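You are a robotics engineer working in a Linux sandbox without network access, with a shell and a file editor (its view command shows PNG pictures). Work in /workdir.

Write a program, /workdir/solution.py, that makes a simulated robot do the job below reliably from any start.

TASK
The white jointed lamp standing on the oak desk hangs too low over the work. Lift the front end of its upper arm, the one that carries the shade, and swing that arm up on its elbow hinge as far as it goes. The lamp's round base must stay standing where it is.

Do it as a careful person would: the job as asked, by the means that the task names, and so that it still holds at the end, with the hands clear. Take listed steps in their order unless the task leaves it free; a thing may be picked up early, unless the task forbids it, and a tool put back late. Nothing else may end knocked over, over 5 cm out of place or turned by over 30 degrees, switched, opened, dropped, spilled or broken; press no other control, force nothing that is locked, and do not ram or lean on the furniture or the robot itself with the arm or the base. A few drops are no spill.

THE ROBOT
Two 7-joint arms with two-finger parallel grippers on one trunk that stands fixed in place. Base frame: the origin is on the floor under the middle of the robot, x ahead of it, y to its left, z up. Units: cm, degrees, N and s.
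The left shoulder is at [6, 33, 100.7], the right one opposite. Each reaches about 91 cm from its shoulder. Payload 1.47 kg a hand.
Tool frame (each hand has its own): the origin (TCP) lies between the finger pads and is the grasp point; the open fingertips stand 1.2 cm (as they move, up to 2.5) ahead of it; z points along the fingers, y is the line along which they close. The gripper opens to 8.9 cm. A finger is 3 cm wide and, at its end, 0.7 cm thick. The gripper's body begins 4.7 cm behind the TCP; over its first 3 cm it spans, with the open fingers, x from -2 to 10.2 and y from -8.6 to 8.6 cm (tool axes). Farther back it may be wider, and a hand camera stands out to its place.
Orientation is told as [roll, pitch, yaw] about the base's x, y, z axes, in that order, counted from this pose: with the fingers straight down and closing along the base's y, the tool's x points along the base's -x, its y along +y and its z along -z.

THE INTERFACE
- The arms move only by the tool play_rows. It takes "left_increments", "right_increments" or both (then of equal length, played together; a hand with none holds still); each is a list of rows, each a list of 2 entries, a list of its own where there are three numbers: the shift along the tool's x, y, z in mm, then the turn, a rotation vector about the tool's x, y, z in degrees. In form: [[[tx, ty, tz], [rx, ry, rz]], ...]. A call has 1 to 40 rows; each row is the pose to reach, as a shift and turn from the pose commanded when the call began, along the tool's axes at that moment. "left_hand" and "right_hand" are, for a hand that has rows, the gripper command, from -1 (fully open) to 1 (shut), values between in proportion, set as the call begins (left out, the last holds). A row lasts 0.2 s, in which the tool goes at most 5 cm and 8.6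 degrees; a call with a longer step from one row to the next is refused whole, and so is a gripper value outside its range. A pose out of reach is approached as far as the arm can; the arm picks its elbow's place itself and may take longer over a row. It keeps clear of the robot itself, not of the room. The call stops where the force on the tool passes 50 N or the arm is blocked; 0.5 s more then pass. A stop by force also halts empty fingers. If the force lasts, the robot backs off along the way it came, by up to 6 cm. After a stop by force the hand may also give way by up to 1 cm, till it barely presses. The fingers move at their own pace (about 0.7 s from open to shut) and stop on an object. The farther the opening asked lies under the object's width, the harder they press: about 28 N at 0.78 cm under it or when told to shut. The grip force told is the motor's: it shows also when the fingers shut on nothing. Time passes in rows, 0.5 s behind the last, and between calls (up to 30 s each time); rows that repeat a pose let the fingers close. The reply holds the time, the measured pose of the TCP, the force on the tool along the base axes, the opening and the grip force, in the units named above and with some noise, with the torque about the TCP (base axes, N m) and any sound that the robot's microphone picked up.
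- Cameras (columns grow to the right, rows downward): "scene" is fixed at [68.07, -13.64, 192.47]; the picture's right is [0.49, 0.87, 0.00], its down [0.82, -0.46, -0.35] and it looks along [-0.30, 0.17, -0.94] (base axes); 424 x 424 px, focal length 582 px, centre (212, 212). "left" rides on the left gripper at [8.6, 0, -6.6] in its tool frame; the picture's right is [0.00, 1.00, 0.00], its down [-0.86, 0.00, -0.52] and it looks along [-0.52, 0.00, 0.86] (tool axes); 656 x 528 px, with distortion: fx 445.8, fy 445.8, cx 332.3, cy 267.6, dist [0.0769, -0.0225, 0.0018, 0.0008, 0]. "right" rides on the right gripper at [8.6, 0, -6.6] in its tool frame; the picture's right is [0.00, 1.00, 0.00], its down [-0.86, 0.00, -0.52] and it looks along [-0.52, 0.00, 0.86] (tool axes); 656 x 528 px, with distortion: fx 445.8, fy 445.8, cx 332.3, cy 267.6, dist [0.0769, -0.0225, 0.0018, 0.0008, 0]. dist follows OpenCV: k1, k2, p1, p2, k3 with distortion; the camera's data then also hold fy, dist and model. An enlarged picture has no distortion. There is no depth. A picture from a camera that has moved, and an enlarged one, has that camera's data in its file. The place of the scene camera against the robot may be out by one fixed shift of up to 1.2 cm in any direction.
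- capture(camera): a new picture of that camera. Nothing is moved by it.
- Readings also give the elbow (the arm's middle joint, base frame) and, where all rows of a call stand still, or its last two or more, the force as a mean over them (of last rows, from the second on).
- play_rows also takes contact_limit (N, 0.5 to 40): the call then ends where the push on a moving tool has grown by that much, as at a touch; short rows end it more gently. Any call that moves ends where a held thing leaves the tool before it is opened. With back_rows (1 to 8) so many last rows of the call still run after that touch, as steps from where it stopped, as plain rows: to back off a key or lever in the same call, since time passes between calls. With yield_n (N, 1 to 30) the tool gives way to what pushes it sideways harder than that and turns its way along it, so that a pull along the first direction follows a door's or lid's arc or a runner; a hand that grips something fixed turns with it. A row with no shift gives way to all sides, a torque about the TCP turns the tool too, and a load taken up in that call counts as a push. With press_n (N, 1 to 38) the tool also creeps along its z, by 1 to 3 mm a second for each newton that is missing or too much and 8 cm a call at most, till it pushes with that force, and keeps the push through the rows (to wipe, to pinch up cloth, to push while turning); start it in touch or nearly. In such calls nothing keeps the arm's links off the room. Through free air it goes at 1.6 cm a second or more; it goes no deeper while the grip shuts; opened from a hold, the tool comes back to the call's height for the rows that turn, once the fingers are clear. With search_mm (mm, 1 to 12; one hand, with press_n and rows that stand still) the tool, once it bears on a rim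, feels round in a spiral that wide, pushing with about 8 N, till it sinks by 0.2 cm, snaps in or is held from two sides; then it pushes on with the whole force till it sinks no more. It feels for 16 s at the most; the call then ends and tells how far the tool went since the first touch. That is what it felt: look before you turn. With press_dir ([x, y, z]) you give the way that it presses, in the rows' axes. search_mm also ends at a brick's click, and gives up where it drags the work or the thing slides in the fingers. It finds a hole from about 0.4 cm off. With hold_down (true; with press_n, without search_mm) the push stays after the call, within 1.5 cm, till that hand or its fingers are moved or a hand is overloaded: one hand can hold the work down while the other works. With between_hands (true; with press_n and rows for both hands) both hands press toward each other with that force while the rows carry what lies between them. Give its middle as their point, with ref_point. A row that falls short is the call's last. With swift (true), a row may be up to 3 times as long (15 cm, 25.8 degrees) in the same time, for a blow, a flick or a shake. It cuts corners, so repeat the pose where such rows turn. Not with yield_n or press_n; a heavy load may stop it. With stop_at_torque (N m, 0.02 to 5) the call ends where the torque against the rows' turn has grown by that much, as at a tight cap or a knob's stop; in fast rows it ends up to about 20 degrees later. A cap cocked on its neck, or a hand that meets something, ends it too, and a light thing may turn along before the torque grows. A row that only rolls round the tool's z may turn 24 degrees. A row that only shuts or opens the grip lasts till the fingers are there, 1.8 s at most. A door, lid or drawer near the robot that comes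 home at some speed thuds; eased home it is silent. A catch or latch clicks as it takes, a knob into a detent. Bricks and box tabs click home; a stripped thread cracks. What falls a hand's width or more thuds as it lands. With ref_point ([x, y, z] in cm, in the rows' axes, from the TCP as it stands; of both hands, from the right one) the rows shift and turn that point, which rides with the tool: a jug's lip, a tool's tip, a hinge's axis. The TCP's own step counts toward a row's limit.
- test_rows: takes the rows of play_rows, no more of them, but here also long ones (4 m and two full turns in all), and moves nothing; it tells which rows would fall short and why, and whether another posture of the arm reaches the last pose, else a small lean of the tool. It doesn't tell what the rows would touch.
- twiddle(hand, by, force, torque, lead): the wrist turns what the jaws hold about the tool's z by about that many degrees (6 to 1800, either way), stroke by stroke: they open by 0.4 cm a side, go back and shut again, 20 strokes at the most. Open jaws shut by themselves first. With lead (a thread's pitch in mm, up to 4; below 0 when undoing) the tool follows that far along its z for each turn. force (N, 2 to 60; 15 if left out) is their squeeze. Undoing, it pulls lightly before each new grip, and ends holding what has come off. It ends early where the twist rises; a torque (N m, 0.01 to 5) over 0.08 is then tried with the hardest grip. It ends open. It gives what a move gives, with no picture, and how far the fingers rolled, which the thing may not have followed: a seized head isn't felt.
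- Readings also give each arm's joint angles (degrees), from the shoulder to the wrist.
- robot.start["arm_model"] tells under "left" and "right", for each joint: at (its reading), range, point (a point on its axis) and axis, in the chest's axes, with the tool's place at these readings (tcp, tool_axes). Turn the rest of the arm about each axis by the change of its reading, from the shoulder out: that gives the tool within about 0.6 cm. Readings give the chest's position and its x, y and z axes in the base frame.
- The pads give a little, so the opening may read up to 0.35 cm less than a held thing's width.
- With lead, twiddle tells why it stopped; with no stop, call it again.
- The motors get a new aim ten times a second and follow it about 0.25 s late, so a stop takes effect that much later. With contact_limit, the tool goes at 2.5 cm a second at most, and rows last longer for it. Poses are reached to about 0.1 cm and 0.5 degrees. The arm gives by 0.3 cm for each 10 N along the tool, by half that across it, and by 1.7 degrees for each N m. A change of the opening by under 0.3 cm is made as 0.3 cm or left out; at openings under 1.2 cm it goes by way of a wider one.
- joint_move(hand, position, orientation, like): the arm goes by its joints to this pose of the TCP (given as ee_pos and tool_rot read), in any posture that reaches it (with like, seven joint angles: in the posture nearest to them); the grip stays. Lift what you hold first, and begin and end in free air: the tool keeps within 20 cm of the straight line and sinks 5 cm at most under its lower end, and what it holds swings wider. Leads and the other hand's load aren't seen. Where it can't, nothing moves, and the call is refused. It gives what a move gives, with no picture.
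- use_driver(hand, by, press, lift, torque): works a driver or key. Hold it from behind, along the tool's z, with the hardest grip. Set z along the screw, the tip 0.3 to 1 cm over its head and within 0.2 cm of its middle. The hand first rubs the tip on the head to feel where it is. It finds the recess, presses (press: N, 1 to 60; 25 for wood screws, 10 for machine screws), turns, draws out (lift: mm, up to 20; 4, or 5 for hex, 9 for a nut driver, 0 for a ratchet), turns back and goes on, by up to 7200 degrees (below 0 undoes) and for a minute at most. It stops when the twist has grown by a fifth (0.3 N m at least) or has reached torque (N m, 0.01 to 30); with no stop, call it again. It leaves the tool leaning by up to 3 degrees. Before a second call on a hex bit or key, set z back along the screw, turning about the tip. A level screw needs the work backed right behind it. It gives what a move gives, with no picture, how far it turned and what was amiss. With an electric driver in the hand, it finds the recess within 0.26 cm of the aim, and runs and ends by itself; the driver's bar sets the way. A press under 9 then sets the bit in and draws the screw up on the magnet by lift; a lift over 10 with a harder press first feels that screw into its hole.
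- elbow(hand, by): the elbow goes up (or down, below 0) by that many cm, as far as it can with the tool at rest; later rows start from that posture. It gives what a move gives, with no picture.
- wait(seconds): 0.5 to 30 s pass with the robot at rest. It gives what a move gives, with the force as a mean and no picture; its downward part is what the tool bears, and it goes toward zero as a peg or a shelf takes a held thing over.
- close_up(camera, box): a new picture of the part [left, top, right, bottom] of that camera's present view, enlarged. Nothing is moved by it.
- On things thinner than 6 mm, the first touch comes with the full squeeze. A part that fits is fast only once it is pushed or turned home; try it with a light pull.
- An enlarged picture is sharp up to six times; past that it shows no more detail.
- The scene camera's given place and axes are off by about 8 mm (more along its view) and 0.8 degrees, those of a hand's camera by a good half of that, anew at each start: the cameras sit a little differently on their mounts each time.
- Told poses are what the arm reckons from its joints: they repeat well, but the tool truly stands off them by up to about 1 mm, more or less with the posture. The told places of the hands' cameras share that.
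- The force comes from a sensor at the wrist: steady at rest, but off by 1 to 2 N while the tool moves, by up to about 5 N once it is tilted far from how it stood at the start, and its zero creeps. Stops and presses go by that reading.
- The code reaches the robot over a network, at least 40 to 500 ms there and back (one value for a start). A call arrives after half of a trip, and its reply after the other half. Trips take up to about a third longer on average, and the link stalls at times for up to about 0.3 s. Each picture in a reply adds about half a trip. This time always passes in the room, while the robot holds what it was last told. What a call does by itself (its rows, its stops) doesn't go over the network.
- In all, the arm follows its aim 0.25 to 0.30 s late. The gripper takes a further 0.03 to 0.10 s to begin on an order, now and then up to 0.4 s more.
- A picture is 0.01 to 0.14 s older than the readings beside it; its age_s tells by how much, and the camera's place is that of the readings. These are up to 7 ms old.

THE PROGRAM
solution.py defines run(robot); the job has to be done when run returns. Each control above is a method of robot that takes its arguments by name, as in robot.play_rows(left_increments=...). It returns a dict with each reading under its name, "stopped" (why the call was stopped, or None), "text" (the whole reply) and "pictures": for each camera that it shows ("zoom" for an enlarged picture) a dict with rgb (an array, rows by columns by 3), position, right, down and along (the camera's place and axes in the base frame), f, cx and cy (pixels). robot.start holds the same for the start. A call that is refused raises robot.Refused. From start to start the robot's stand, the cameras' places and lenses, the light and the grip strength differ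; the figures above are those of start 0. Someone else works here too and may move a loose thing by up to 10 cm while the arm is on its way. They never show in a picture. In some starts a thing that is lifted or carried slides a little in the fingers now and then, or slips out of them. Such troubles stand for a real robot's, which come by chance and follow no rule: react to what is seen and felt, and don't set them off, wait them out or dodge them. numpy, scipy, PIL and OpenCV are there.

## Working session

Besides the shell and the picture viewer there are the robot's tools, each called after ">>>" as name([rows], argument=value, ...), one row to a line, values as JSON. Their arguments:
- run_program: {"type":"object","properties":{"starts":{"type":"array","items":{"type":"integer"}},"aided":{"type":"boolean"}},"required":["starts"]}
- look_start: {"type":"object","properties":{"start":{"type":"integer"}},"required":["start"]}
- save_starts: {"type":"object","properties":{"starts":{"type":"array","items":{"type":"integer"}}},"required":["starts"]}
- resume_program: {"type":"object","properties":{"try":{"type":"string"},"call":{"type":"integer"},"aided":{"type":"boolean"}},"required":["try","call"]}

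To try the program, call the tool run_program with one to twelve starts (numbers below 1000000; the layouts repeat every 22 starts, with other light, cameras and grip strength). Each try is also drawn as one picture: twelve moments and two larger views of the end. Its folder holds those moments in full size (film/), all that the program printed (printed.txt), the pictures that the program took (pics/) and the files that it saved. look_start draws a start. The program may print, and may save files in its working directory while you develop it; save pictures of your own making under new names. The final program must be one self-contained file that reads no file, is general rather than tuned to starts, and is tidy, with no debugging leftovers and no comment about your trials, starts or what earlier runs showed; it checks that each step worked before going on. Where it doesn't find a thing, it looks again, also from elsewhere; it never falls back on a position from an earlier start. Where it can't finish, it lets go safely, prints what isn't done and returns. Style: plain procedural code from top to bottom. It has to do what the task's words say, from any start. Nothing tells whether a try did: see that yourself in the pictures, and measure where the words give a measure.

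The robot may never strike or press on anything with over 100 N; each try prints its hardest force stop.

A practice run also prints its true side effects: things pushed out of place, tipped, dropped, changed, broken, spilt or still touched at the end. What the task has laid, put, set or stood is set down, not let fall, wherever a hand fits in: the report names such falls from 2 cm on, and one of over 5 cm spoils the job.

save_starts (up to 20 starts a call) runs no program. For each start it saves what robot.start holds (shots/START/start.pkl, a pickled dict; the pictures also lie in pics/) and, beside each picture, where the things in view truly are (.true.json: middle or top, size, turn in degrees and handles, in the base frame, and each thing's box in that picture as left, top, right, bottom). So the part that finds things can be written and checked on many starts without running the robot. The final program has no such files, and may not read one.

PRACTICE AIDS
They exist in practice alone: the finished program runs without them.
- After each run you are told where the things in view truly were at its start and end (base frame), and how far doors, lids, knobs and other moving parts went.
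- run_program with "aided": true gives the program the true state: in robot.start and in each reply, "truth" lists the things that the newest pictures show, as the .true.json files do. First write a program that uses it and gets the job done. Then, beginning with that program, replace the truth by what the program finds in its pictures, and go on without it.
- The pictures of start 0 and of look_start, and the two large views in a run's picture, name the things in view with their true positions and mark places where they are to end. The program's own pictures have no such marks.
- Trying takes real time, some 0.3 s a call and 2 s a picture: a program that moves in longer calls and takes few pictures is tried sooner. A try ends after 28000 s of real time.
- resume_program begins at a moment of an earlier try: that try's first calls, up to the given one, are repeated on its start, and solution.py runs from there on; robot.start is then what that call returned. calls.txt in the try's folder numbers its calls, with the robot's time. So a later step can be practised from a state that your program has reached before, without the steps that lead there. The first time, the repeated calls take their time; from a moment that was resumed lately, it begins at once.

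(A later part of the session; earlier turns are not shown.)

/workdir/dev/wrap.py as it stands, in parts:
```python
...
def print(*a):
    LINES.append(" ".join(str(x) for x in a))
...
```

View /workdir/dev/m.png

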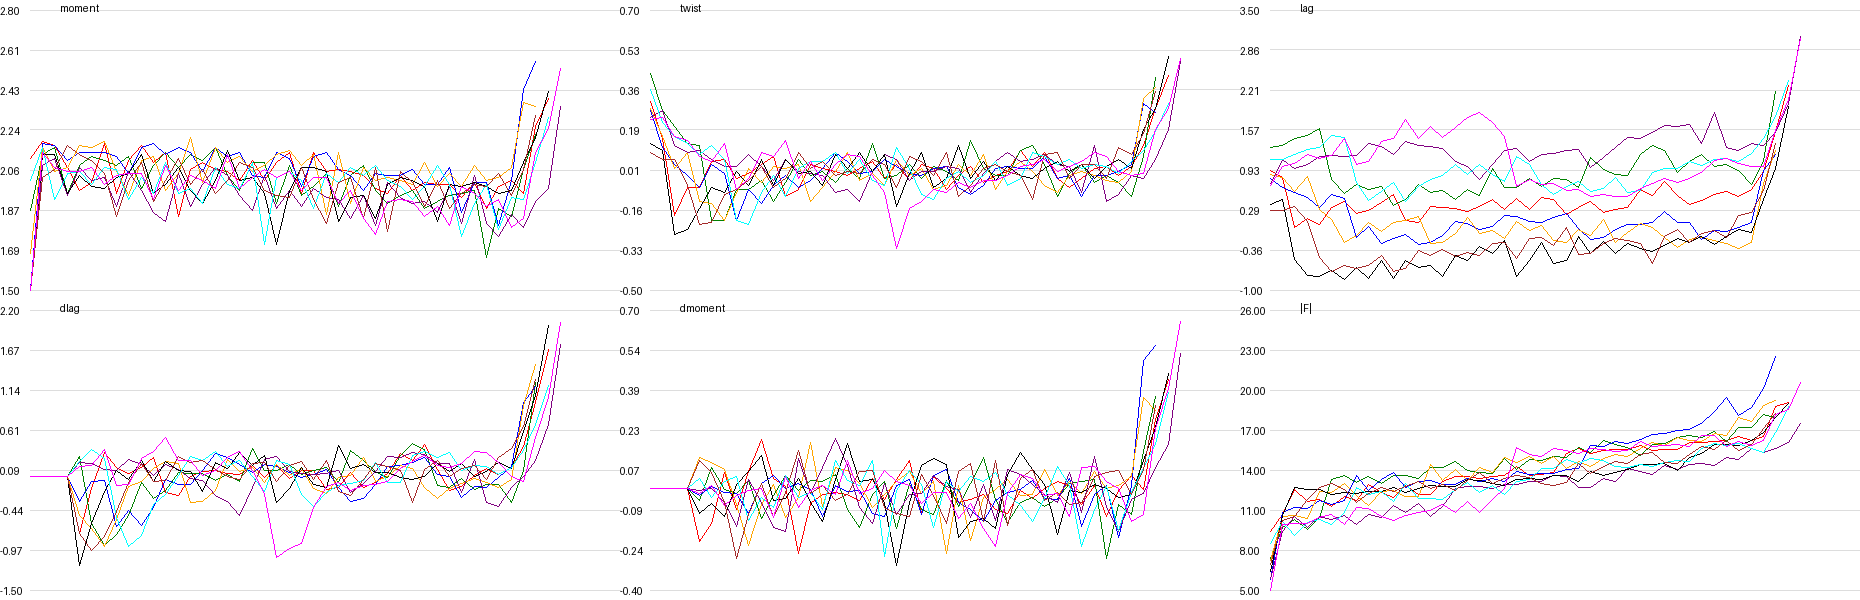

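View /workdir/runs/014_start9/film.png

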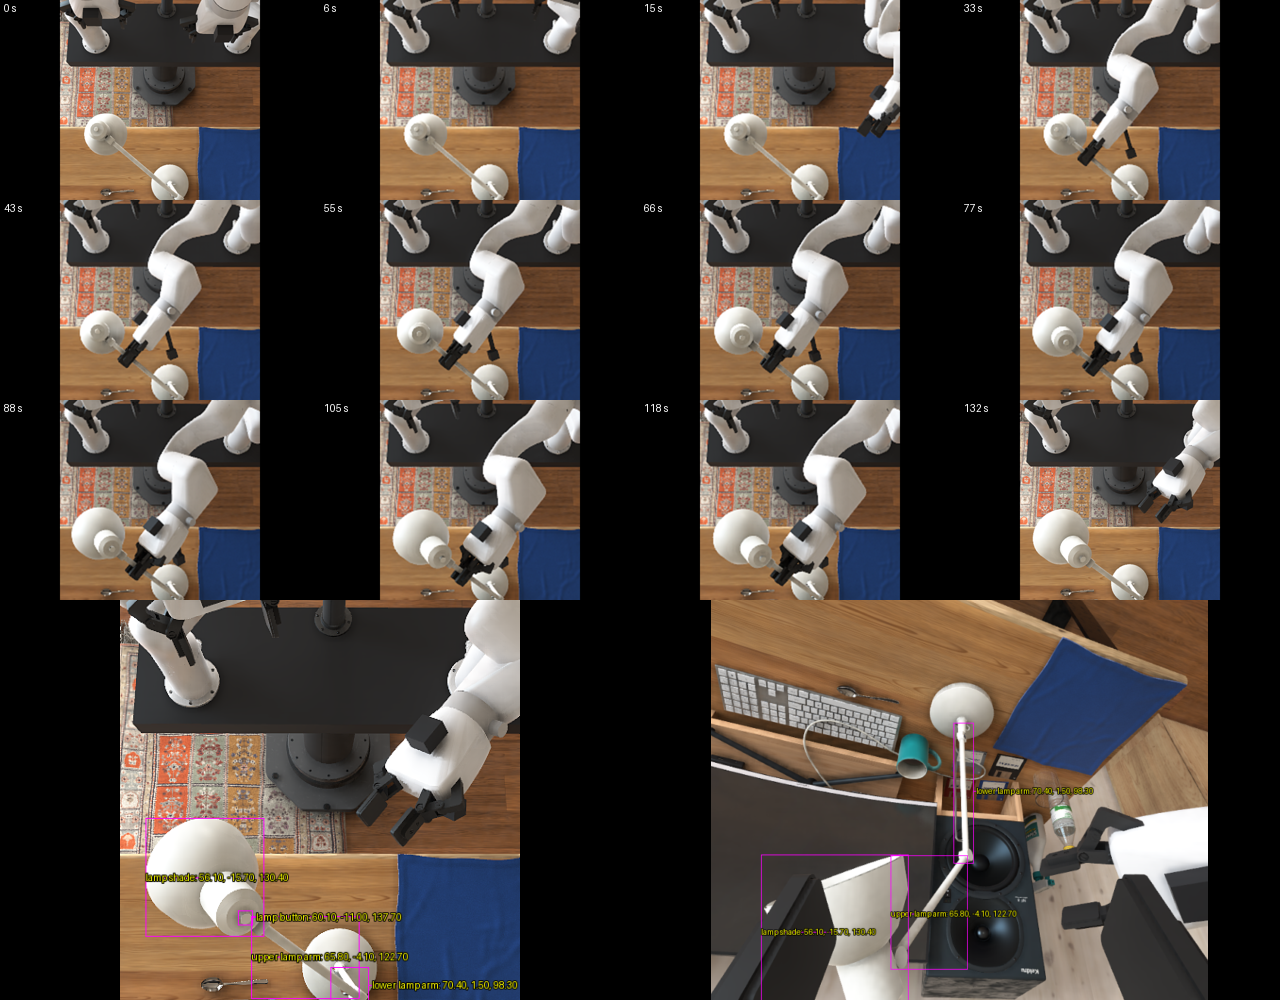

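```bash
cd /workdir && cat -n dev/main.py
```

```text
     1	"""Swings the upper arm of the white desk lamp up on its elbow hinge, as far as it goes.
     2	
     3	One hand takes the arm's tube near the shade from the side and turns it about the elbow until it
     4	follows no more. The other hand's camera watches the base. Units: cm, degrees, N and N m.
     5	A lamp's pose is [x, y, z of the elbow, heading and rise of the upper arm, lean of the lower arm].
     6	A hand's pose is (position of the TCP, matrix whose columns are the tool's axes).
     7	"""
     8	import cv2
     9	import numpy as np
    10	from scipy.optimize import least_squares
    11	from scipy.spatial.transform import Rotation
    12	
    13	UP = np.array([0.0, 0.0, 1.0])
    14	
    15	# The robot.
    16	SHOULDERS = {"left": np.array([6.0, 33.0, 100.7]), "right": np.array([6.0, -33.0, 100.7])}
    17	FINGERS_DOWN = np.diag([-1.0, 1.0, -1.0])
    18	CAMERA_PLACE = np.array([8.6, 0.0, -6.6])
    19	CAMERA_TILT = Rotation.from_euler("y", 31.2, degrees=True).as_matrix()
    20	LEVEL_POSTURES = ([0, -10, 45, 145, 0, -50, 95], [-54, 39, 121, 151, 32, -63, 47], None)
    21	CAMERAS = ("left", "right", "scene")
    22	OUTLOOKS = ([20, 17, 142], [14, 26, 146], [22, 13, 150])
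    23	SEARCH_GAZES = ([70, 0, 95], [60, 35, 95], [60, -35, 95])
    24	STILL = [[0, 0, 0], [0, 0, 0]]
    25	
    26	# The lamp's build.
    27	BASE_RADIUS = 7.8
    28	POST = 8.5
    29	LOWER_ARM = 30.0
    30	UPPER_ARM = 25.5
    31	TUBE_RADIUS = 0.58
    32	BARE_SPANS = {"upper": (2.5, 22.0), "lower": (2.5, 26.0)}
    33	
    34	# The job.
    35	GRIP_FROM_ELBOW = 19.5
    36	AJAR = -0.2
    37	NEAR = 9.0
    38	CLEAR = 20.0
    39	SWING_STEP = 1.0
    40	GIVE = 3.0
    41	FOLLOW = 1.2
    42	STOP_LAG = 1.1
    43	MOST_FORCE = 25.0
    44	BASE_PLAY = 1.2
    45	ATTEMPTS = 4
    46	
    47	
    48	# ---------------------------------------------------------------- geometry
    49	
    50	def unit(v):
    51	    return v / np.linalg.norm(v, axis=-1, keepdims=True)
    52	
    53	
    54	def direction(heading, rise):
    55	    """The unit vector with this heading and this rise over the level."""
    56	    heading, rise = np.broadcast_arrays(np.radians(heading), np.radians(rise))
    57	    return np.stack([np.cos(rise) * np.cos(heading), np.cos(rise) * np.sin(heading), np.sin(rise)], axis=-1)
    58	
    59	
    60	def frame(z, x):
    61	    """Axes with this z, and with their x as near to the given one as can be."""
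    62	    y = unit(np.cross(z, x))
    63	    return np.column_stack([np.cross(y, unit(z)), y, unit(z)])
    64	
    65	
    66	def tubes(lamp):
    67	    """The elbow, and the directions from it along the upper and the lower arm."""
    68	    return lamp[:3], {"upper": direction(lamp[3], lamp[4]), "lower": -direction(lamp[3], 90 - lamp[5])}
    69	
    70	
    71	def hinge_axis(lamp):
    72	    """The elbow's axis; a positive turn about it lifts the shade."""
    73	    return direction(lamp[3] - 90, 0)
    74	
    75	
    76	def near_side(lamp):
    77	    """The level direction across the lamp's arms that points to the robot's side of them."""
    78	    return -np.sign(hinge_axis(lamp) @ lamp[:3]) * hinge_axis(lamp)
    79	
    80	
    81	def grip_pose(lamp, rise, back=0.0):
    82	    """The hand's pose on the upper arm at this rise, or so far back from it: fingers over and under the tube."""
    83	    along, side = direction(lamp[3], rise), near_side(lamp)
    84	    return lamp[:3] + GRIP_FROM_ELBOW * along + back * side, frame(-side, -along)
    85	
    86	
    87	def looking_pose(eye, target, top):
    88	    """The hand's pose that puts its camera at the eye, looking at the target."""
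    89	    axes = frame(target - eye, top) @ CAMERA_TILT
    90	    return eye - axes @ CAMERA_PLACE, axes
    91	
    92	
    93	# ---------------------------------------------------------------- seeing
    94	
    95	def whiteness(rgb):
    96	    """From 0 to 1: how bright and colourless the colours are."""
    97	    high, low = rgb.max(axis=-1), rgb.min(axis=-1)
    98	    return np.clip((high - 75) / 40, 0, 1) * np.clip((0.3 - (high - low) / (high + 1)) / 0.12, 0, 1)
    99	
   100	
   101	def view_of(reply, camera):
   102	    smooth = cv2.GaussianBlur(reply["pictures"][camera]["rgb"].astype(np.float32), (0, 0), 0.7)
   103	    return dict(reply["pictures"][camera], camera=camera, smooth=smooth, white=whiteness(smooth))
   104	
   105	
   106	def look(robot, camera):
   107	    return view_of(robot.capture(camera=camera), camera)
   108	
   109	
   110	def sample(view, image, points):
   111	    """The image's values where the view shows this grid of points; NaN outside the picture."""
   112	    ray = points - view["position"]
   113	    depth = np.maximum(ray @ view["along"], 1e-3)
   114	    x, y = ray @ view["right"] / depth, ray @ view["down"] / depth
   115	    k1, k2, p1, p2, k3 = view.get("dist", np.zeros(5))
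   116	    r2 = x * x + y * y
   117	    gain = 1 + r2 * (k1 + r2 * (k2 + r2 * k3))
   118	    col = view["cx"] + view["f"] * (x * gain + 2 * p1 * x * y + p2 * (r2 + 2 * x * x))
   119	    row = view["cy"] + view.get("fy", view["f"]) * (y * gain + 2 * p2 * x * y + p1 * (r2 + 2 * y * y))
   120	    col, row = (np.where(r2 < 1.5, v - 0.5, -10).astype(np.float32) for v in (col, row))
   121	    return cv2.remap(image, col, row, cv2.INTER_LINEAR, borderValue=(np.nan,) * 4)
   122	
   123	
   124	def disc_score(view, xs, ys, z):
   125	    """For each place of a level grid: how much it looks like the middle of a white disc of the base's size."""
   126	    step = xs[1] - xs[0]
   127	    cells = int((BASE_RADIUS + 3) / step)
   128	    radius = step * np.hypot(*np.mgrid[-cells:cells + 1, -cells:cells + 1])
   129	    white = sample(view, view["white"], np.stack(np.broadcast_arrays(xs[:, None], ys, z), axis=-1))
   130	    means = []
   131	    for zone in (radius < BASE_RADIUS, (radius >= BASE_RADIUS) & (radius < BASE_RADIUS + 2.5)):
   132	        kernel = (zone / zone.sum()).astype(np.float32)
   133	        seen, total = (cv2.filter2D(layer.astype(np.float32), -1, kernel, borderType=cv2.BORDER_CONSTANT)
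   134	                       for layer in (np.isfinite(white), np.nan_to_num(white)))
   135	        means.append(total / np.maximum(seen, 0.1))
   136	    return np.where(seen > 0.7, means[0] - means[1], 0.0)
   137	
   138	
   139	def find_bases(views):
   140	    """Places where at least two views show a round white base, the likeliest first."""
   141	    xs, ys, zs = np.arange(20.0, 120), np.arange(-70.0, 70), np.arange(50.0, 105)
   142	    scores = np.sort([[disc_score(view, xs, ys, z) for z in zs] for view in views], axis=0)
   143	    score = 0.3 * scores[-1] + 0.7 * scores[-2]
   144	    bases = []
   145	    while score.max() > 0.3 and len(bases) < 3:
   146	        k, i, j = np.unravel_index(score.argmax(), score.shape)
   147	        bases.append(np.array([xs[i], ys[j], zs[k]]))
   148	        score[max(k - 15, 0):k + 16, max(i - 10, 0):i + 11, max(j - 10, 0):j + 11] = 0
   149	    return bases
   150	
   151	
   152	def base_place(view, base):
   153	    """Where one view shows the base's middle, at the height and within 12 cm of the given place."""
   154	    span = np.arange(-23, 23, 0.25)
   155	    xs, ys = base[0] + span, base[1] + span
   156	    score = disc_score(view, xs, ys, base[2]) * (np.hypot(span[:, None], span) < 12)
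   157	    if score.max() < 0.4:
   158	        raise RuntimeError("the lamp's base is out of sight")
   159	    weight = np.maximum(score - (score.max() - 0.08), 0)
   160	    return np.array([weight.sum(axis=1) @ xs / weight.sum(), weight.sum(axis=0) @ ys / weight.sum(), base[2]])
   161	
   162	
   163	def guess_lamp(views, base):
   164	    """How well a lamp on this base covers white in the views, from 0 to 1, and its rough pose."""
   165	    grid = np.meshgrid(np.arange(0, 360, 3.0), np.arange(-21, 70, 3.0), np.arange(-6, 21, 3.0))
   166	    heading, rise, lean = (angles.reshape(-1, 1) for angles in grid)
   167	    lower, upper = direction(heading, 90 - lean), direction(heading, rise)
   168	    elbow = base + POST * UP + LOWER_ARM * lower
   169	    shares = np.linspace(0.1, 0.9, 10)[:, None]
   170	    shade = elbow + (UPPER_ARM + 2.5) * upper + 7 * direction(heading, rise - 90)
   171	    score = np.zeros(len(elbow))
   172	    for view in views:
   173	        size = max(int(view["f"] / np.linalg.norm(base + LOWER_ARM * UP - view["position"])), 1)
   174	        thin = cv2.morphologyEx(view["white"], cv2.MORPH_TOPHAT, np.ones((3 * size, 3 * size)))
   175	        thin = 1.7 * cv2.GaussianBlur(thin, (0, 0), 0.8 * size)
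   176	        for image, points in ((thin, elbow + shares * UPPER_ARM * upper),
   177	                              (thin, elbow - shares * LOWER_ARM * lower),
   178	                              (view["white"], shade + 4.5 * np.vstack([np.eye(3), -np.eye(3)]))):
   179	            values = sample(view, image, points.reshape(len(grid[0]), -1, 3))
   180	            score += np.nan_to_num(values).reshape(len(elbow), -1).mean(axis=1) / (3 * len(views))
   181	    best = score.argmax()
   182	    return score[best], np.r_[elbow[best, 0], heading[best], rise[best], lean[best]]
   183	
   184	
   185	def best_line(strength, ends, shifts):
   186	    """The straight line down a strip, its ends shifted by any of the shifts, that gathers most strength."""
   187	    first, last = (cols.ravel() for cols in np.meshgrid(ends[0] + shifts, ends[1] + shifts))
   188	    total = sum(np.interp(first + share * (last - first), np.arange(len(row)), row)
   189	                for share, row in zip(np.linspace(0, 1, len(strength)), strength))
   190	    best = total.argmax()
   191	    return np.array([first[best], last[best]]), total[best] / len(strength)
   192	
   193	
   194	def find_tube(view, start, end, reach):
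   195	    """Two points that the view shows on the middle of a tube within reach of the given line, or None."""
   196	    line = np.linspace(start, end, 60)
   197	    across = unit(np.cross(end - start, start - view["position"]))
   198	    step = max(0.015, 0.5 * np.linalg.norm(line[30] - view["position"]) / view["f"])
   199	    line = line[np.isfinite(sample(view, view["white"], np.stack([line - across, line + across], 1))).all(axis=1)]
   200	    if len(line) < 20:
   201	        return None
   202	    offsets = np.arange(-reach - 2 * TUBE_RADIUS, reach + 2 * TUBE_RADIUS, step)
   203	    strip = sample(view, view["smooth"], line[:, None] + offsets[:, None] * across)
   204	    edge = np.nan_to_num(np.linalg.norm(np.gradient(cv2.GaussianBlur(strip, (9, 1), 1.2), axis=1), axis=2))
   205	    edge = edge / (edge + 6)
   206	    half = int(round(TUBE_RADIUS / step))
   207	    wide = cv2.dilate(edge, np.ones((1, 2 * max(half // 10, 1) + 1)))
   208	    white_bar = np.sqrt(np.roll(wide, half, axis=1) * np.roll(wide, -half, axis=1)) * np.nan_to_num(whiteness(strip))
   209	    ends, strength = best_line(white_bar, [-offsets[0] / step] * 2, np.arange(-reach / step, reach / step, 1.5))
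   210	    if strength < 0.25:
   211	        return None
   212	    shifts = np.linspace(-1, 1, 41) * max(3, half / 5)
   213	    sides = [best_line(edge, ends + sign * half, shifts)[0] for sign in (-1, 1)]
   214	    return line[[0, -1]] + (offsets[0] + step * np.mean(sides, axis=0))[:, None] * across
   215	
   216	
   217	def sight(view, lamp, reach):
   218	    """The tubes that the view shows within reach of this lamp's, each as (view, name, two points)."""
   219	    elbow, along = tubes(lamp)
   220	    found = [(view, name, find_tube(view, elbow + first * along[name], elbow + last * along[name], reach))
   221	             for name, (first, last) in BARE_SPANS.items()]
   222	    return [sighting for sighting in found if sighting[2] is not None]
   223	
   224	
   225	def fit_lamp(lamp, sightings):
   226	    """The pose that agrees best with the sightings, and its worst miss. The cameras' mounts are fitted too."""
   227	    def misses(x):
   228	        elbow, along = tubes(x[:6])
   229	        out = []
   230	        for view, name, points in sightings:
   231	            mount = x[6:12] if view["camera"] == "left" else x[12:]
   232	            axes = np.array([view["right"], view["down"], view["along"]])
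   233	            eye = view["position"] + 0.28 * mount[:3] @ axes
   234	            rays = Rotation.from_rotvec(0.27 * mount[3:] @ axes, degrees=True).apply(points - view["position"])
   235	            out.extend(unit(np.cross(rays, along[name])) @ (elbow - eye))
   236	        return np.array(out)
   237	
   238	    x = least_squares(lambda x: np.r_[misses(x) / 0.06, x[6:], (x[:6] - lamp) / 10], np.r_[lamp, np.zeros(12)]).x
   239	    return x[:6], np.abs(misses(x)).max(initial=0)
   240	
   241	
   242	# ---------------------------------------------------------------- moving
   243	
   244	def pose(reply, hand):
   245	    turn = Rotation.from_euler("xyz", reply[hand + "_tool_rot"], degrees=True).as_matrix()
   246	    return np.array(reply[hand + "_ee_pos"]), turn @ FINGERS_DOWN
   247	
   248	
   249	def present_pose(robot, hand):
   250	    return pose(robot.wait(seconds=0.5), hand)
   251	
   252	
   253	def row_between(start, goal):
   254	    """The shift (mm) and the turn from one pose to another, in the first one's axes."""
   255	    turn = Rotation.from_matrix(start[1].T @ goal[1]).as_rotvec(degrees=True)
   256	    return np.array([10 * start[1].T @ (goal[0] - start[0]), turn])
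   257	
   258	
   259	def play(robot, hand, rows, grip=None, **options):
   260	    if grip is not None:
   261	        options[hand + "_hand"] = grip
   262	    reply = robot.play_rows(**{hand + "_increments": np.asarray(rows, float).tolist()}, **options)
   263	    if reply["stopped"]:
   264	        raise RuntimeError(f"the {hand} hand was stopped: {reply['stopped']}")
   265	    return reply
   266	
   267	
   268	def move(robot, hand, goal, **options):
   269	    """Moves the hand straight to the pose and tells whether it got there."""
   270	    whole = row_between(present_pose(robot, hand), goal)
   271	    count = int(max(np.linalg.norm(whole, axis=1) / [30, 6])) + 1
   272	    reply = play(robot, hand, [whole * k / count for k in range(1, count + 1)], **options)
   273	    return all(np.linalg.norm(row_between(pose(reply, hand), goal), axis=1) < [4, 2])
   274	
   275	
   276	def change_posture(robot, hand, goal, like):
   277	    orientation = Rotation.from_matrix(goal[1] @ FINGERS_DOWN).as_euler("xyz", degrees=True)
   278	    options = {} if like is None else {"like": list(like)}
   279	    reply = robot.joint_move(hand=hand, position=goal[0].tolist(), orientation=orientation.tolist(), **options)
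   280	    if reply["stopped"]:
   281	        raise RuntimeError(f"the {hand} arm was stopped: {reply['stopped']}")
   282	
   283	
   284	def load(reply, hand, hold):
   285	    """The force and the torque that the lamp puts on the hand, in the tool's axes."""
   286	    axes = pose(reply, hand)[1]
   287	    return [axes.T @ (np.array(reply[hand + key]) - hold["idle"][hand + key]) for key in ("_wrist_force", "_ft_torque")]
   288	
   289	
   290	def turn_about_elbow(robot, hand, hold, angle, roll):
   291	    """Carries the hand round the lamp's elbow by the angle, and rolls it on the spot by a little more or less.
   292	
   293	    Gives the readings, the moment with which the hand then lifts the arm, and the twist in the fingers.
   294	    """
   295	    shift = hold["elbow"] - Rotation.from_rotvec(angle * hold["axis"], degrees=True).apply(hold["elbow"])
   296	    play(robot, hand, [[10 * shift, (angle + roll) * hold["axis"]]])
   297	    reply = robot.wait(seconds=0.5)
   298	    force, torque = load(reply, hand, hold)
   299	    twist = -torque @ hold["axis"]
   300	    return reply, np.cross(hold["elbow"] / 100, force) @ hold["axis"] + twist, twist
   301	
   302	
   303	# ---------------------------------------------------------------- the steps
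   304	
   305	def find_lamp(robot):
   306	    """Looks with both hands, from other places if need be. Gives the lamp's pose, its base and the sightings."""
   307	    bases = find_bases([look(robot, camera) for camera in CAMERAS])
   308	    for outlook in OUTLOOKS:
   309	        for gaze in [base + 0.9 * LOWER_ARM * UP for base in bases[:1]] + list(SEARCH_GAZES):
   310	            for hand, shoulder in SHOULDERS.items():
   311	                eye = np.array(outlook) * [1, np.sign(shoulder[1]), 1]
   312	                move(robot, hand, looking_pose(eye, np.array(gaze), -UP))
   313	            views = [look(robot, camera) for camera in CAMERAS]
   314	            bases = find_bases(views)
   315	            for base in bases:
   316	                score, lamp = guess_lamp(views, base)
   317	                if score < 0.6:
   318	                    continue
   319	                for reach in (3, 1):
   320	                    sightings = sight(views[0], lamp, reach) + sight(views[1], lamp, reach)
   321	                    lamp, miss = fit_lamp(lamp, sightings)
   322	                if len(sightings) == 4 and miss < 0.2:
   323	                    return lamp, base, sightings
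   324	    raise RuntimeError("the lamp isn't found")
   325	
   326	
   327	def measure_again(robot, hand, lamp, sightings):
   328	    """Adds what the hand sees from where it is to the sightings, and gives the lamp's better pose."""
   329	    seen = sight(look(robot, hand), lamp, 1.5)
   330	    sightings.extend(seen)
   331	    lamp, miss = fit_lamp(lamp, sightings)
   332	    if miss > 0.2 or "upper" not in [name for _, name, _ in seen]:
   333	        raise RuntimeError("the lamp's arm isn't where it was seen before")
   334	    return lamp
   335	
   336	
   337	def come_beside(robot, hand, lamp, sightings):
   338	    """Brings the hand beside the lamp, in a posture that reaches the whole swing, measuring on the way."""
   339	    ahead, side = direction(lamp[3], 0), near_side(lamp)
   340	    target = lamp[:3] + 7 * ahead - 6 * UP
   341	    move(robot, hand, looking_pose(target + 33 * side + 17 * UP, target, ahead - UP))
   342	    lamp = measure_again(robot, hand, lamp, sightings)
   343	    beside = lamp[:3] + (CLEAR + 2) * side + 6 * UP, frame(-side, -direction(lamp[3], 10))
   344	    for like in LEVEL_POSTURES:
   345	        try:
   346	            change_posture(robot, hand, beside, like)
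   347	        except robot.Refused:
   348	            continue
   349	        lamp = measure_again(robot, hand, lamp, sightings)
   350	        way = [grip_pose(lamp, lamp[4], NEAR)] + [grip_pose(lamp, rise) for rise in np.linspace(lamp[4], 60, 11)]
   351	        start = present_pose(robot, hand)
   352	        rows = [row_between(start, goal).tolist() for goal in way]
   353	        if "every row is in reach" in robot.test_rows(**{hand + "_increments": rows})["text"]:
   354	            return lamp
   355	    raise RuntimeError("the lamp's arm is out of reach")
   356	
   357	
   358	def base_shift(robot, watcher, base):
   359	    shift = np.linalg.norm(base_place(look(robot, watcher), base) - base)
   360	    note("base", shift)
   361	    return shift
   362	
   363	
   364	def reach_in(robot, hand, watcher, lamp, base, sightings):
   365	    """Slides the open fingers over and under the tube, making sure that the lamp is still in its place."""
   366	    for back, options in ((NEAR, {"grip": AJAR}), (0, {"contact_limit": 4})):
   367	        if not move(robot, hand, grip_pose(lamp, lamp[4], back), **options):
   368	            raise RuntimeError("the hand fell short of the lamp's arm")
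   369	        if base_shift(robot, watcher, base) > BASE_PLAY:
   370	            raise RuntimeError("the lamp has been moved")
   371	        if back:
   372	            lamp = measure_again(robot, hand, lamp, sightings)
   373	    return lamp
   374	
   375	
   376	def swing_up(robot, hand, hold):
   377	    """Grips the tube and turns it up step by step, until it stays behind the hand.
   378	
   379	    The hand rolls so as to keep in line with the tube. Rolling back and twisting both show how far the tube lags:
   380	    next to nothing while the hinge turns, most of every step once it is at its stop.
   381	    """
   382	    reply = play(robot, hand, [STILL] * 5, grip=1)
   383	    rolled, twist, lags = 0.0, 0.0, []
   384	    for _ in range(int(90 / SWING_STEP)):
   385	        if abs(reply[hand + "_width"] - 2 * TUBE_RADIUS) > 0.35:
   386	            raise RuntimeError("the tube isn't firmly in the fingers")
   387	        roll = -FOLLOW * twist
   388	        reply, moment, twist = turn_about_elbow(robot, hand, hold, SWING_STEP, roll)
   389	        rolled += roll
   390	        lags.append(GIVE * twist - rolled)
   391	        note("swing", len(lags), moment, twist, rolled, lags[-1], lags[-1] - np.median(lags[-6:-2] or [0]), *load(reply, hand, hold)[0], reply[hand + "_width"])
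   392	        DEBUG(robot, len(lags))
   393	        if len(lags) > 4 and lags[-1] - np.median(lags[-6:-2]) > STOP_LAG:
   394	            return
   395	        if np.linalg.norm(load(reply, hand, hold)[0]) > MOST_FORCE:
   396	            raise RuntimeError("the lamp's arm resists too hard")
   397	    raise RuntimeError("the hinge's stop wasn't felt")
   398	
   399	
   400	def let_go(robot, hand, hold):
   401	    """Turns back just until the hinge alone bears the arm, opens, and gets the fingers off the tube."""
   402	    twist = 0.0
   403	    for _ in range(16):
   404	        reply, moment, twist = turn_about_elbow(robot, hand, hold, -0.5, -FOLLOW * twist)
   405	        note("ease", moment, twist, *load(reply, hand, hold)[0])
   406	        if moment < 1.0:
   407	            break
   408	    play(robot, hand, [STILL] * 4, grip=AJAR)
   409	    for _ in range(4):
   410	        push = load(robot.wait(seconds=0.5), hand, hold)[0][1]
   411	        note("open", push)
   412	        if abs(push) < 3:
   413	            break
   414	        play(robot, hand, [[[0, 4 * np.sign(push), 0], [0, 0, 0]]])
   415	
   416	
   417	def draw_back(robot, hand, lamp):
   418	    """Draws the open hand straight out of the lamp's plane."""
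   419	    position, axes = pose(play(robot, hand, [STILL] * 4, grip=AJAR), hand)
   420	    side = near_side(lamp)
   421	    move(robot, hand, (position + max(CLEAR - (position - lamp[:3]) @ side, 0) * side, axes))
   422	
   423	
   424	def check_stays_up(robot, hand, lamp):
   425	    """Looks whether the upper arm still stands as high as the hand that has left it."""
   426	    along = -present_pose(robot, hand)[1][:, 0]
   427	    left_at = np.degrees(np.arcsin(along @ UP))
   428	    seen = {name: points for _, name, points in sight(look(robot, hand), np.r_[lamp[:4], left_at, lamp[5]], 1.5)}
   429	    if "upper" in seen:
   430	        note("end", left_at, np.degrees(np.arcsin(unit(seen["upper"][1] - seen["upper"][0]) @ UP)))
   431	    if "upper" not in seen or np.degrees(np.arcsin(unit(seen["upper"][1] - seen["upper"][0]) @ UP)) < left_at - 2:
   432	        raise RuntimeError("the upper arm isn't seen to stay up")
   433	
   434	
   435	def raise_arm(robot):
   436	    """One whole go at the job. Gives how far the lamp's base has shifted."""
   437	    lamp, base, sightings = find_lamp(robot)
   438	    note("found", *lamp, *base)
   439	    hand, watcher = sorted(SHOULDERS, key=lambda h: -unit(SHOULDERS[h] - lamp[:3]) @ near_side(lamp))
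   440	    base = base_place(look(robot, watcher), base)
   441	    lamp = come_beside(robot, hand, lamp, sightings)
   442	    try:
   443	        lamp = reach_in(robot, hand, watcher, lamp, base, sightings)
   444	        note("measured", *lamp, len(sightings), fit_lamp(lamp, sightings)[1])
   445	        idle = robot.wait(seconds=1)
   446	        hold = {"idle": idle, "elbow": np.array([GRIP_FROM_ELBOW, 0, 0]), "axis": pose(idle, hand)[1].T @ hinge_axis(lamp)}
   447	        try:
   448	            swing_up(robot, hand, hold)
   449	        finally:
   450	            let_go(robot, hand, hold)
   451	    finally:
   452	        draw_back(robot, hand, lamp)
   453	    check_stays_up(robot, hand, lamp)
   454	    return base_shift(robot, watcher, base)
   455	
   456	
   457	def run(robot):
   458	    for attempt in range(ATTEMPTS):
   459	        try:
   460	            if attempt:
   461	                for hand in SHOULDERS:
   462	                    change_posture(robot, hand, pose(robot.start, hand), robot.start[hand + "_joint angles"])
   463	            shift = raise_arm(robot)
   464	        except (RuntimeError, robot.Refused) as trouble:
   465	            print(f"Attempt {attempt + 1} given up: {trouble}")
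   466	            continue
   467	        if shift > BASE_PLAY:
   468	            print(f"Not done as asked: the upper arm is up, but the lamp's base has shifted by {shift:.1f} cm.")
   469	        else:
   470	            print("Done: the upper arm is up at its stop, and the base stands where it stood.")
   471	        return
   472	    print("Not done: the lamp's upper arm isn't known to be up at its stop.")
```

```bash
cd /workdir && cat dev/wrap.py && ls . dev runs && cat dev/plot.py
```

```text
# ================= practice wrapper
import pickle, traceback
LINES = []
_print = print
def print(*a):
    LINES.append(" ".join(str(x) for x in a))
def note(tag, *v):
    print("   >>", tag, " ".join(f"{x:.2f}" for x in v))
class Proxy:
    def __init__(s, robot):
        s.r = robot; s.start = robot.start; s.Refused = robot.Refused; s.log = []; s.n = 0
    def __getattr__(s, name):
        f = getattr(s.r, name)
        def call(**kw):
            s.n += 1
            HOOK(s, name, kw)
            q = f(**kw)
            s.log.append((name, kw, q))
            h = "right" if "right_increments" in kw or kw.get("hand") == "right" else "left"
            if name == "test_rows":
                print(s.n, name, q["text"])
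            elif name == "capture":
                if "truth" in q:
                    T = {t["name"]: t for t in q["truth"]}
                    print(s.n, "cap", kw["camera"], [(k[:5], T[k].get("now", T[k].get("tilt")), T[k].get("pivot", T[k]["centre"])) for k in ("upper lamp arm", "lower lamp arm", "desk lamp") if k in T])
            elif name != "wait" and (len(kw.get(h + "_increments", [0, 0])) > 1 or q["stopped"]):
                print(s.n, name[:5], h[0], q["t"], q[h + "_ee_pos"], q[h + "_tool_rot"], "F", q.get(h + "_mean force", q[h + "_wrist_force"]), "T", q[h + "_ft_torque"], q[h + "_width"], q[h + "_finger_force"], q["stopped"], np.round(q[h + "_joint angles"]).astype(int).tolist())
            return q
        return call
def DEBUG(robot, n):
    if n in (20, 36, 39) or n > 40:
        if "truth" in robot.start: robot.capture(camera="right")
def HOOK(s, name, kw):
    pass
_run = run
def run(robot):
    p = Proxy(robot)
    try:
        _run(p)
    except Exception:
        print(traceback.format_exc())
    open("log.txt", "w").write("\n".join(LINES) + "\n")
    _print("\n".join(l for l in LINES if not l[:1].isdigit() and not l.startswith("   >>")))
    pickle.dump((robot.start, p.log), open("log.pkl", "wb"))
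.:
dev
pics
runs
shots
solution.py
start0

dev:
cov.py
g2.py
grip.py
ik.py
ik2.py
lib.py
list.py
m.png
m2.png
main.py
mont.py
plot.py
scenes0.png
scenes1.png
see.py
t1.py
t2.py
wrap.py

runs:
002_start1
004_start0
005_start0
006_start0
007_start0
007_start1
007_start2
008_start0
008_start1
008_start2
008_start3
008_start4
008_start5
009_start2
010_start0
010_start1
010_start2
011_start0
011_start1
011_start2
012_start0
012_start1
012_start2
013_start0
013_start1
013_start2
014_start10
014_start11
014_start12
014_start13
014_start14
014_start6
014_start7
014_start8
014_start9
import sys,glob,numpy as np
from PIL import Image,ImageDraw
np.set_printoptions(suppress=True,precision=2,linewidth=220)
ds=sorted(glob.glob(sys.argv[1]),key=lambda d:int(d.split('start')[1]))
W,H=620,300
im=Image.new('RGB',(W*3,H*2),'white'); dr=ImageDraw.Draw(im)
cols=['red','green','blue','orange','purple','black','cyan','brown','magenta','gray','olive','navy']
panels=[('moment',1.5,2.8),('twist',-.5,.7),('lag',-1,3.5),('dlag',-1.5,2.2),('dmoment',-.4,.7),('|F|',5,26)]
for i,(n,lo,hi) in enumerate(panels):
    x0,y0=W*(i%3),H*(i//3)
    for v in np.linspace(lo,hi,8):
        y=y0+H-10-(v-lo)/(hi-lo)*(H-20); dr.line([x0+30,y,x0+W,y],fill='#ddd'); dr.text((x0,y-5),'%.2f'%v,fill='black')
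    dr.text((x0+60,y0+2),n,fill='black')
for k,d in enumerate(ds):
    L=open(d+'/log.txt').read().splitlines()
    get=lambda t:[np.array(l.split()[2:],float) for l in L if l.startswith('   >> '+t)]
    S=np.array(get('swing'))
    if not len(S): print(d,'no swing'); continue
    m,tw,lag=S[:,1],S[:,2],S[:,4]
    dm=np.array([m[j]-np.median(m[max(j-5,0):j-1]) if j>3 else 0 for j in range(len(m))])
    dl=np.array([lag[j]-np.median(lag[max(j-5,0):j-1]) if j>3 else 0 for j in range(len(m))])
    F=np.linalg.norm(S[:,6:9],axis=1)
    me=get('measured')[-1]; P=min(([70.9,2.1,112.7],[75.9,7.1,112.7],[70.9,7.1,112.7]),key=lambda p:np.linalg.norm(me[:3]-p))
    grip=[l for l in L if 'play_' in l and ' 1.1' in l]
    print(d[5:],len(S),'err',me[:3]-P,me[3:5]-[230.2,11.3],'miss',me[7],'n',me[6],'pre dl %.2f dm %.2f'%(dl[:-3].max(),dm[:-3].max()),'end dl',dl[-3:],'dm',dm[-3:],'F %.1f'%F.max(),'base',np.array(get('base')).ravel(),'end',get('end')[-1] if get('end') else None,'ease',len(get('ease')),'grip',grip[0].split(']')[-2].split()[1] if grip else '')
    for i,((n,lo,hi),v) in enumerate(zip(panels,(m,tw,lag,dl,dm,F))):
        x0,y0=W*(i%3),H*(i//3)
        dr.line([(x0+30+j*(W-40)/47,y0+H-10-(np.clip(a,lo,hi)-lo)/(hi-lo)*(H-20)) for j,a in enumerate(v)],fill=cols[k%12])
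im.save('dev/m.png')
```

```bash
cd /workdir && cat runs/014_start9/log.txt | cut -c1-230; python3 dev/plot.py 'runs/014*'
```

```text
5 play_ l 3.8 [29.82, 13.74, 138.98] [0.1, -21.2, -18.5] F [-0.7, -0.8, -0.6] T [0.1, -0.12, 0.05] 8.88 0.0 None [42, -18, 4, 64, -9, 114, -158]
7 play_ r 6.4 [29.77, -13.4, 139.06] [0.1, -21.4, 20.5] F [0.2, -0.4, 0.1] T [0.04, 0.02, 0.01] 8.88 0.1 None [53, -18, -2, 64, -12, 114, -157]
   >> found 69.99 2.36 113.03 232.37 9.99 -3.02 69.00 1.00 75.00
13 play_ l 11.0 [49.48, 13.09, 121.78] [-43.8, -15.4, 4.0] F [0.3, -0.1, -1.8] T [-0.17, -0.04, 0.0] 8.88 0.2 None [45, -21, -29, 110, 30, 63, -174]
15 joint l 14.8 [52.53, 15.73, 118.99] [90.0, -10.3, -127.5] F [-2.6, -1.0, -4.0] T [-0.36, -0.47, 0.36] 8.88 0.1 None [-9, -33, 20, 142, 128, 39, -23]
18 test_rows every row is in reach
20 play_ l 19.4 [52.1, -6.96, 116.42] [90.1, -10.9, -129.7] F [-2.5, -1.0, -3.9] T [-0.37, -0.44, 0.37] 5.29 0.1 None [-24, -15, 62, 120, 174, 24, -61]
   >> base 0.37
24 play_ l 24.8 [58.9, -12.51, 116.48] [89.7, -11.2, -129.6] F [-2.6, -0.9, -4.0] T [-0.38, -0.48, 0.37] 5.29 0.0 None [-78, -23, 112, 101, 168, 21, -46]
   >> base 0.32
   >> measured 71.14 2.19 112.75 230.27 11.23 -3.00 9.00 0.05
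27 play_ l 28.9 [58.92, -12.52, 116.45] [89.7, -11.2, -129.6] F [-2.82, -1.19, -4.0] T [-0.36, -0.39, 0.37] 1.08 23.2 None [-78, -23, 112, 101, 168, 21, -46]
   >> swing 1.00 1.67 0.28 0.00 0.85 0.85 1.21 -7.10 -0.14 1.13
   >> swing 2.00 2.16 0.16 -0.34 0.81 0.81 2.09 -10.29 -0.07 1.13
   >> swing 3.00 2.05 0.02 -0.53 0.59 -0.26 2.02 -10.42 -0.08 1.13
   >> swing 4.00 2.07 0.09 -0.55 0.83 -0.00 1.91 -10.15 -0.17 1.13
   >> swing 5.00 2.17 -0.12 -0.66 0.30 -0.51 3.93 -11.77 0.44 1.13
   >> swing 6.00 2.16 -0.13 -0.52 0.13 -0.69 3.64 -11.75 -0.18 1.13
   >> swing 7.00 2.19 -0.20 -0.36 -0.23 -0.93 4.47 -12.22 0.34 1.13
   >> swing 8.00 2.05 -0.08 -0.13 -0.12 -0.56 5.14 -10.91 0.20 1.13
   >> swing 9.00 1.94 0.02 -0.03 0.08 -0.13 5.60 -9.87 -0.29 1.13
   >> swing 10.00 2.10 -0.04 -0.05 -0.06 -0.07 5.82 -10.93 0.31 1.13
   >> swing 11.00 2.12 0.03 -0.01 0.09 0.10 6.30 -10.71 0.19 1.13
   >> swing 12.00 1.96 0.02 -0.04 0.11 0.20 6.82 -9.91 0.10 1.13
   >> swing 13.00 2.04 0.04 -0.07 0.18 0.17 6.19 -10.26 0.07 1.13
   >> swing 14.00 2.21 -0.12 -0.11 -0.26 -0.34 7.90 -11.97 0.99 1.13
   >> swing 15.00 2.00 -0.06 0.04 -0.23 -0.32 7.92 -10.58 0.31 1.13
   >> swing 16.00 2.16 0.01 0.11 -0.09 -0.18 8.66 -11.05 -0.08 1.08
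   >> swing 17.00 2.09 0.09 0.10 0.16 0.21 8.27 -10.30 0.75 1.13
   >> swing 18.00 2.12 -0.03 -0.00 -0.09 0.07 8.92 -11.04 0.48 1.13
   >> swing 19.00 2.05 -0.00 0.03 -0.04 0.12 8.98 -10.50 0.19 1.13
   >> swing 20.00 2.08 -0.05 0.04 -0.17 -0.08 10.18 -10.90 0.35 1.13
   >> swing 21.00 2.13 0.06 0.09 0.10 0.16 9.98 -10.60 0.32 1.13
   >> swing 22.00 2.15 -0.01 0.01 -0.05 0.02 10.09 -11.09 -0.18 1.08
   >> swing 23.00 2.08 0.02 0.03 0.04 0.10 9.94 -10.53 0.32 1.08
   >> swing 24.00 2.13 -0.07 0.00 -0.21 -0.16 9.87 -11.27 0.12 1.13
   >> swing 25.00 1.85 -0.05 0.08 -0.23 -0.23 10.21 -9.73 0.10 1.13
   >> swing 26.00 2.14 0.04 0.14 -0.02 -0.01 9.96 -10.77 -0.38 1.13
   >> swing 27.00 1.90 -0.01 0.09 -0.12 0.00 10.35 -9.79 -0.26 1.08
   >> swing 28.00 2.07 0.08 0.10 0.14 0.25 10.77 -10.17 1.13 1.13
   >> swing 29.00 2.01 -0.07 0.01 -0.23 -0.06 10.73 -10.71 -0.40 1.13
   >> swing 30.00 2.02 0.01 0.09 -0.07 0.00 10.86 -10.30 -0.48 1.08
   >> swing 31.00 2.01 0.05 0.08 0.07 0.14 11.99 -10.04 -0.53 1.13
   >> swing 32.00 1.99 0.01 0.02 0.01 0.11 12.41 -10.15 0.79 1.08
   >> swing 33.00 2.09 -0.05 0.01 -0.15 -0.15 11.40 -10.95 0.46 1.13
   >> swing 34.00 1.98 -0.08 0.07 -0.32 -0.29 12.58 -10.60 -0.37 1.13
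   >> swing 35.00 2.04 -0.01 0.17 -0.19 -0.16 12.37 -10.50 0.15 1.08
   >> swing 36.00 1.98 0.01 0.17 -0.16 -0.09 12.58 -10.10 0.34 1.08
   >> swing 37.00 2.08 -0.01 0.17 -0.20 -0.03 12.82 -10.71 0.21 1.13
   >> swing 38.00 2.01 -0.03 0.18 -0.26 -0.09 12.89 -10.47 0.09 1.13
   >> swing 39.00 2.02 -0.04 0.21 -0.34 -0.15 14.46 -10.60 0.35 1.13
   >> swing 40.00 2.07 0.01 0.26 -0.23 -0.04 14.10 -10.55 0.11 1.08
   >> swing 41.00 2.37 0.32 0.25 0.71 0.94 15.64 -10.51 0.24 1.13
   >> swing 42.00 2.35 0.37 -0.13 1.24 1.49 16.30 -10.14 0.33 1.13
   >> ease 2.15 0.20 14.88 -10.02 0.24
   >> ease 2.09 0.05 14.54 -10.46 0.36
   >> ease 1.89 -0.04 13.84 -9.90 0.78
   >> ease 1.71 -0.19 12.07 -9.72 0.28
   >> ease 1.37 -0.45 9.93 -9.34 -0.30
   >> ease 0.96 -0.45 10.24 -7.22 -0.42
124 play_ l 124.1 [63.23, -7.36, 127.52] [89.5, -50.6, -129.4] F [-2.69, -1.01, -4.72] T [-0.35, -0.43, 0.41] 5.31 0.1 None [-102, -13, 134, 87, 138, 9, 12]
   >> open 0.01
126 play_ l 126.5 [63.21, -7.37, 127.53] [89.5, -50.6, -129.4] F [-2.66, -1.1, -3.82] T [-0.37, -0.45, 0.38] 5.31 0.0 None [-102, -13, 134, 87, 138, 9, 12]
128 play_ l 130.2 [47.82, 5.19, 127.56] [90.0, -50.6, -129.7] F [-2.7, -1.1, -4.1] T [-0.39, -0.48, 0.39] 5.31 0.1 None [-123, 30, 160, 120, 175, 2, -44]
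   >> end 50.60 51.37
   >> base 0.11
Done: the upper arm is up at its stop, and the base stands where it stood.
014_start6 43 err [-0.05  0.03  0.03] [ 0.2  -0.06] miss 0.05 n 9.0 pre dl 0.42 dm 0.19 end dl [0.4  0.98 1.68] dm [-0.01  0.27  0.43] F 19.1 base [0.17 0.36 0.19] end [50.2  51.44] ease 8 grip 27.9
014_start7 42 err [ 0.2  -0.18 -0.08] [-0.58 -0.03] miss 0.03 n 9.0 pre dl 0.44 dm 0.12 end dl [-0.34  0.08  1.24] dm [-0.1   0.15  0.36] F 18.2 base [0.45 0.53 0.04] end [50.3  51.01] ease 4 grip 27.5
014_start8 42 err [ 0.05 -0.16  0.07] [-0.45 -0.19] miss 0.05 n 9.0 pre dl 0.31 dm 0.08 end dl [0.14 0.98 1.19] dm [0.01 0.5  0.56] F 22.5 base [0.03 0.13 0.14] end [49.9  51.78] ease 7 grip 27.1
014_start9 42 err [0.24 0.09 0.05] [ 0.07 -0.07] miss 0.05 n 9.0 pre dl 0.26 dm 0.18 end dl [-0.04  0.94  1.48] dm [0.04 0.36 0.31] F 19.2 base [0.37 0.32 0.11] end [50.6  51.37] ease 6 grip 
014_start10 44 err [-0.01 -0.41 -0.02] [ 0.25 -0.39] miss 0.07 n 9.0 pre dl 0.32 dm 0.19 end dl [0.2  0.68 1.74] dm [0.08 0.17 0.53] F 17.5 base [0.12 0.3  0.07] end [50.2  51.61] ease 5 grip 28.0
014_start11 43 err [0.07 0.12 0.14] [ 0.36 -0.33] miss 0.05 n 9.0 pre dl 0.40 dm 0.17 end dl [0.6  1.07 2.  ] dm [0.11 0.24 0.45] F 19.0 base [0.03 0.08 0.11] end [50.6  51.21] ease 7 grip 25.9
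014_start12 43 err [ 0.02 -0.17 -0.1 ] [-0.21  0.14] miss 0.03 n 9.0 pre dl 0.36 dm 0.11 end dl [0.35 0.69 1.2 ] dm [0.08 0.17 0.38] F 18.8 base [0.26 0.19 0.13] end [50.5  51.13] ease 5 grip 27.5
014_start13 42 err [ 0.09 -0.02  0.12] [-0.15 -0.17] miss 0.03 n 9.0 pre dl 0.27 dm 0.15 end dl [0.36 0.67 1.29] dm [-0.02  0.08  0.33] F 18.3 base [0.06 0.2  0.1 ] end [50.4  51.45] ease 6 grip 27.7
014_start14 44 err [-0.07 -0.08 -0.02] [ 0.04 -0.4 ] miss 0.04 n 9.0 pre dl 0.51 dm 0.11 end dl [0.51 1.05 2.03] dm [0.24 0.39 0.65] F 20.5 base [0.27 0.41 0.13] end [50.2  51.21] ease 8 grip 23.3
```

```bash
cd /workdir && python3 - <<'E'
import glob,numpy as np
np.set_printoptions(suppress=True,precision=2,linewidth=220)
for d in sorted(glob.glob('runs/01[34]*')):
    L=open(d+'/log.txt').read().splitlines()
    S=np.array([np.array(l.split()[2:],float) for l in L if l.startswith('   >> swing')])
    print(d[5:], 'lag',S[:7,4],'m',S[:7,1])
E
```

```text
Traceback (most recent call last):
  File "<stdin>", line 4, in <module>
FileNotFoundError: [Errno 2] No such file or directory: 'runs/013_start0/log.txt'
```

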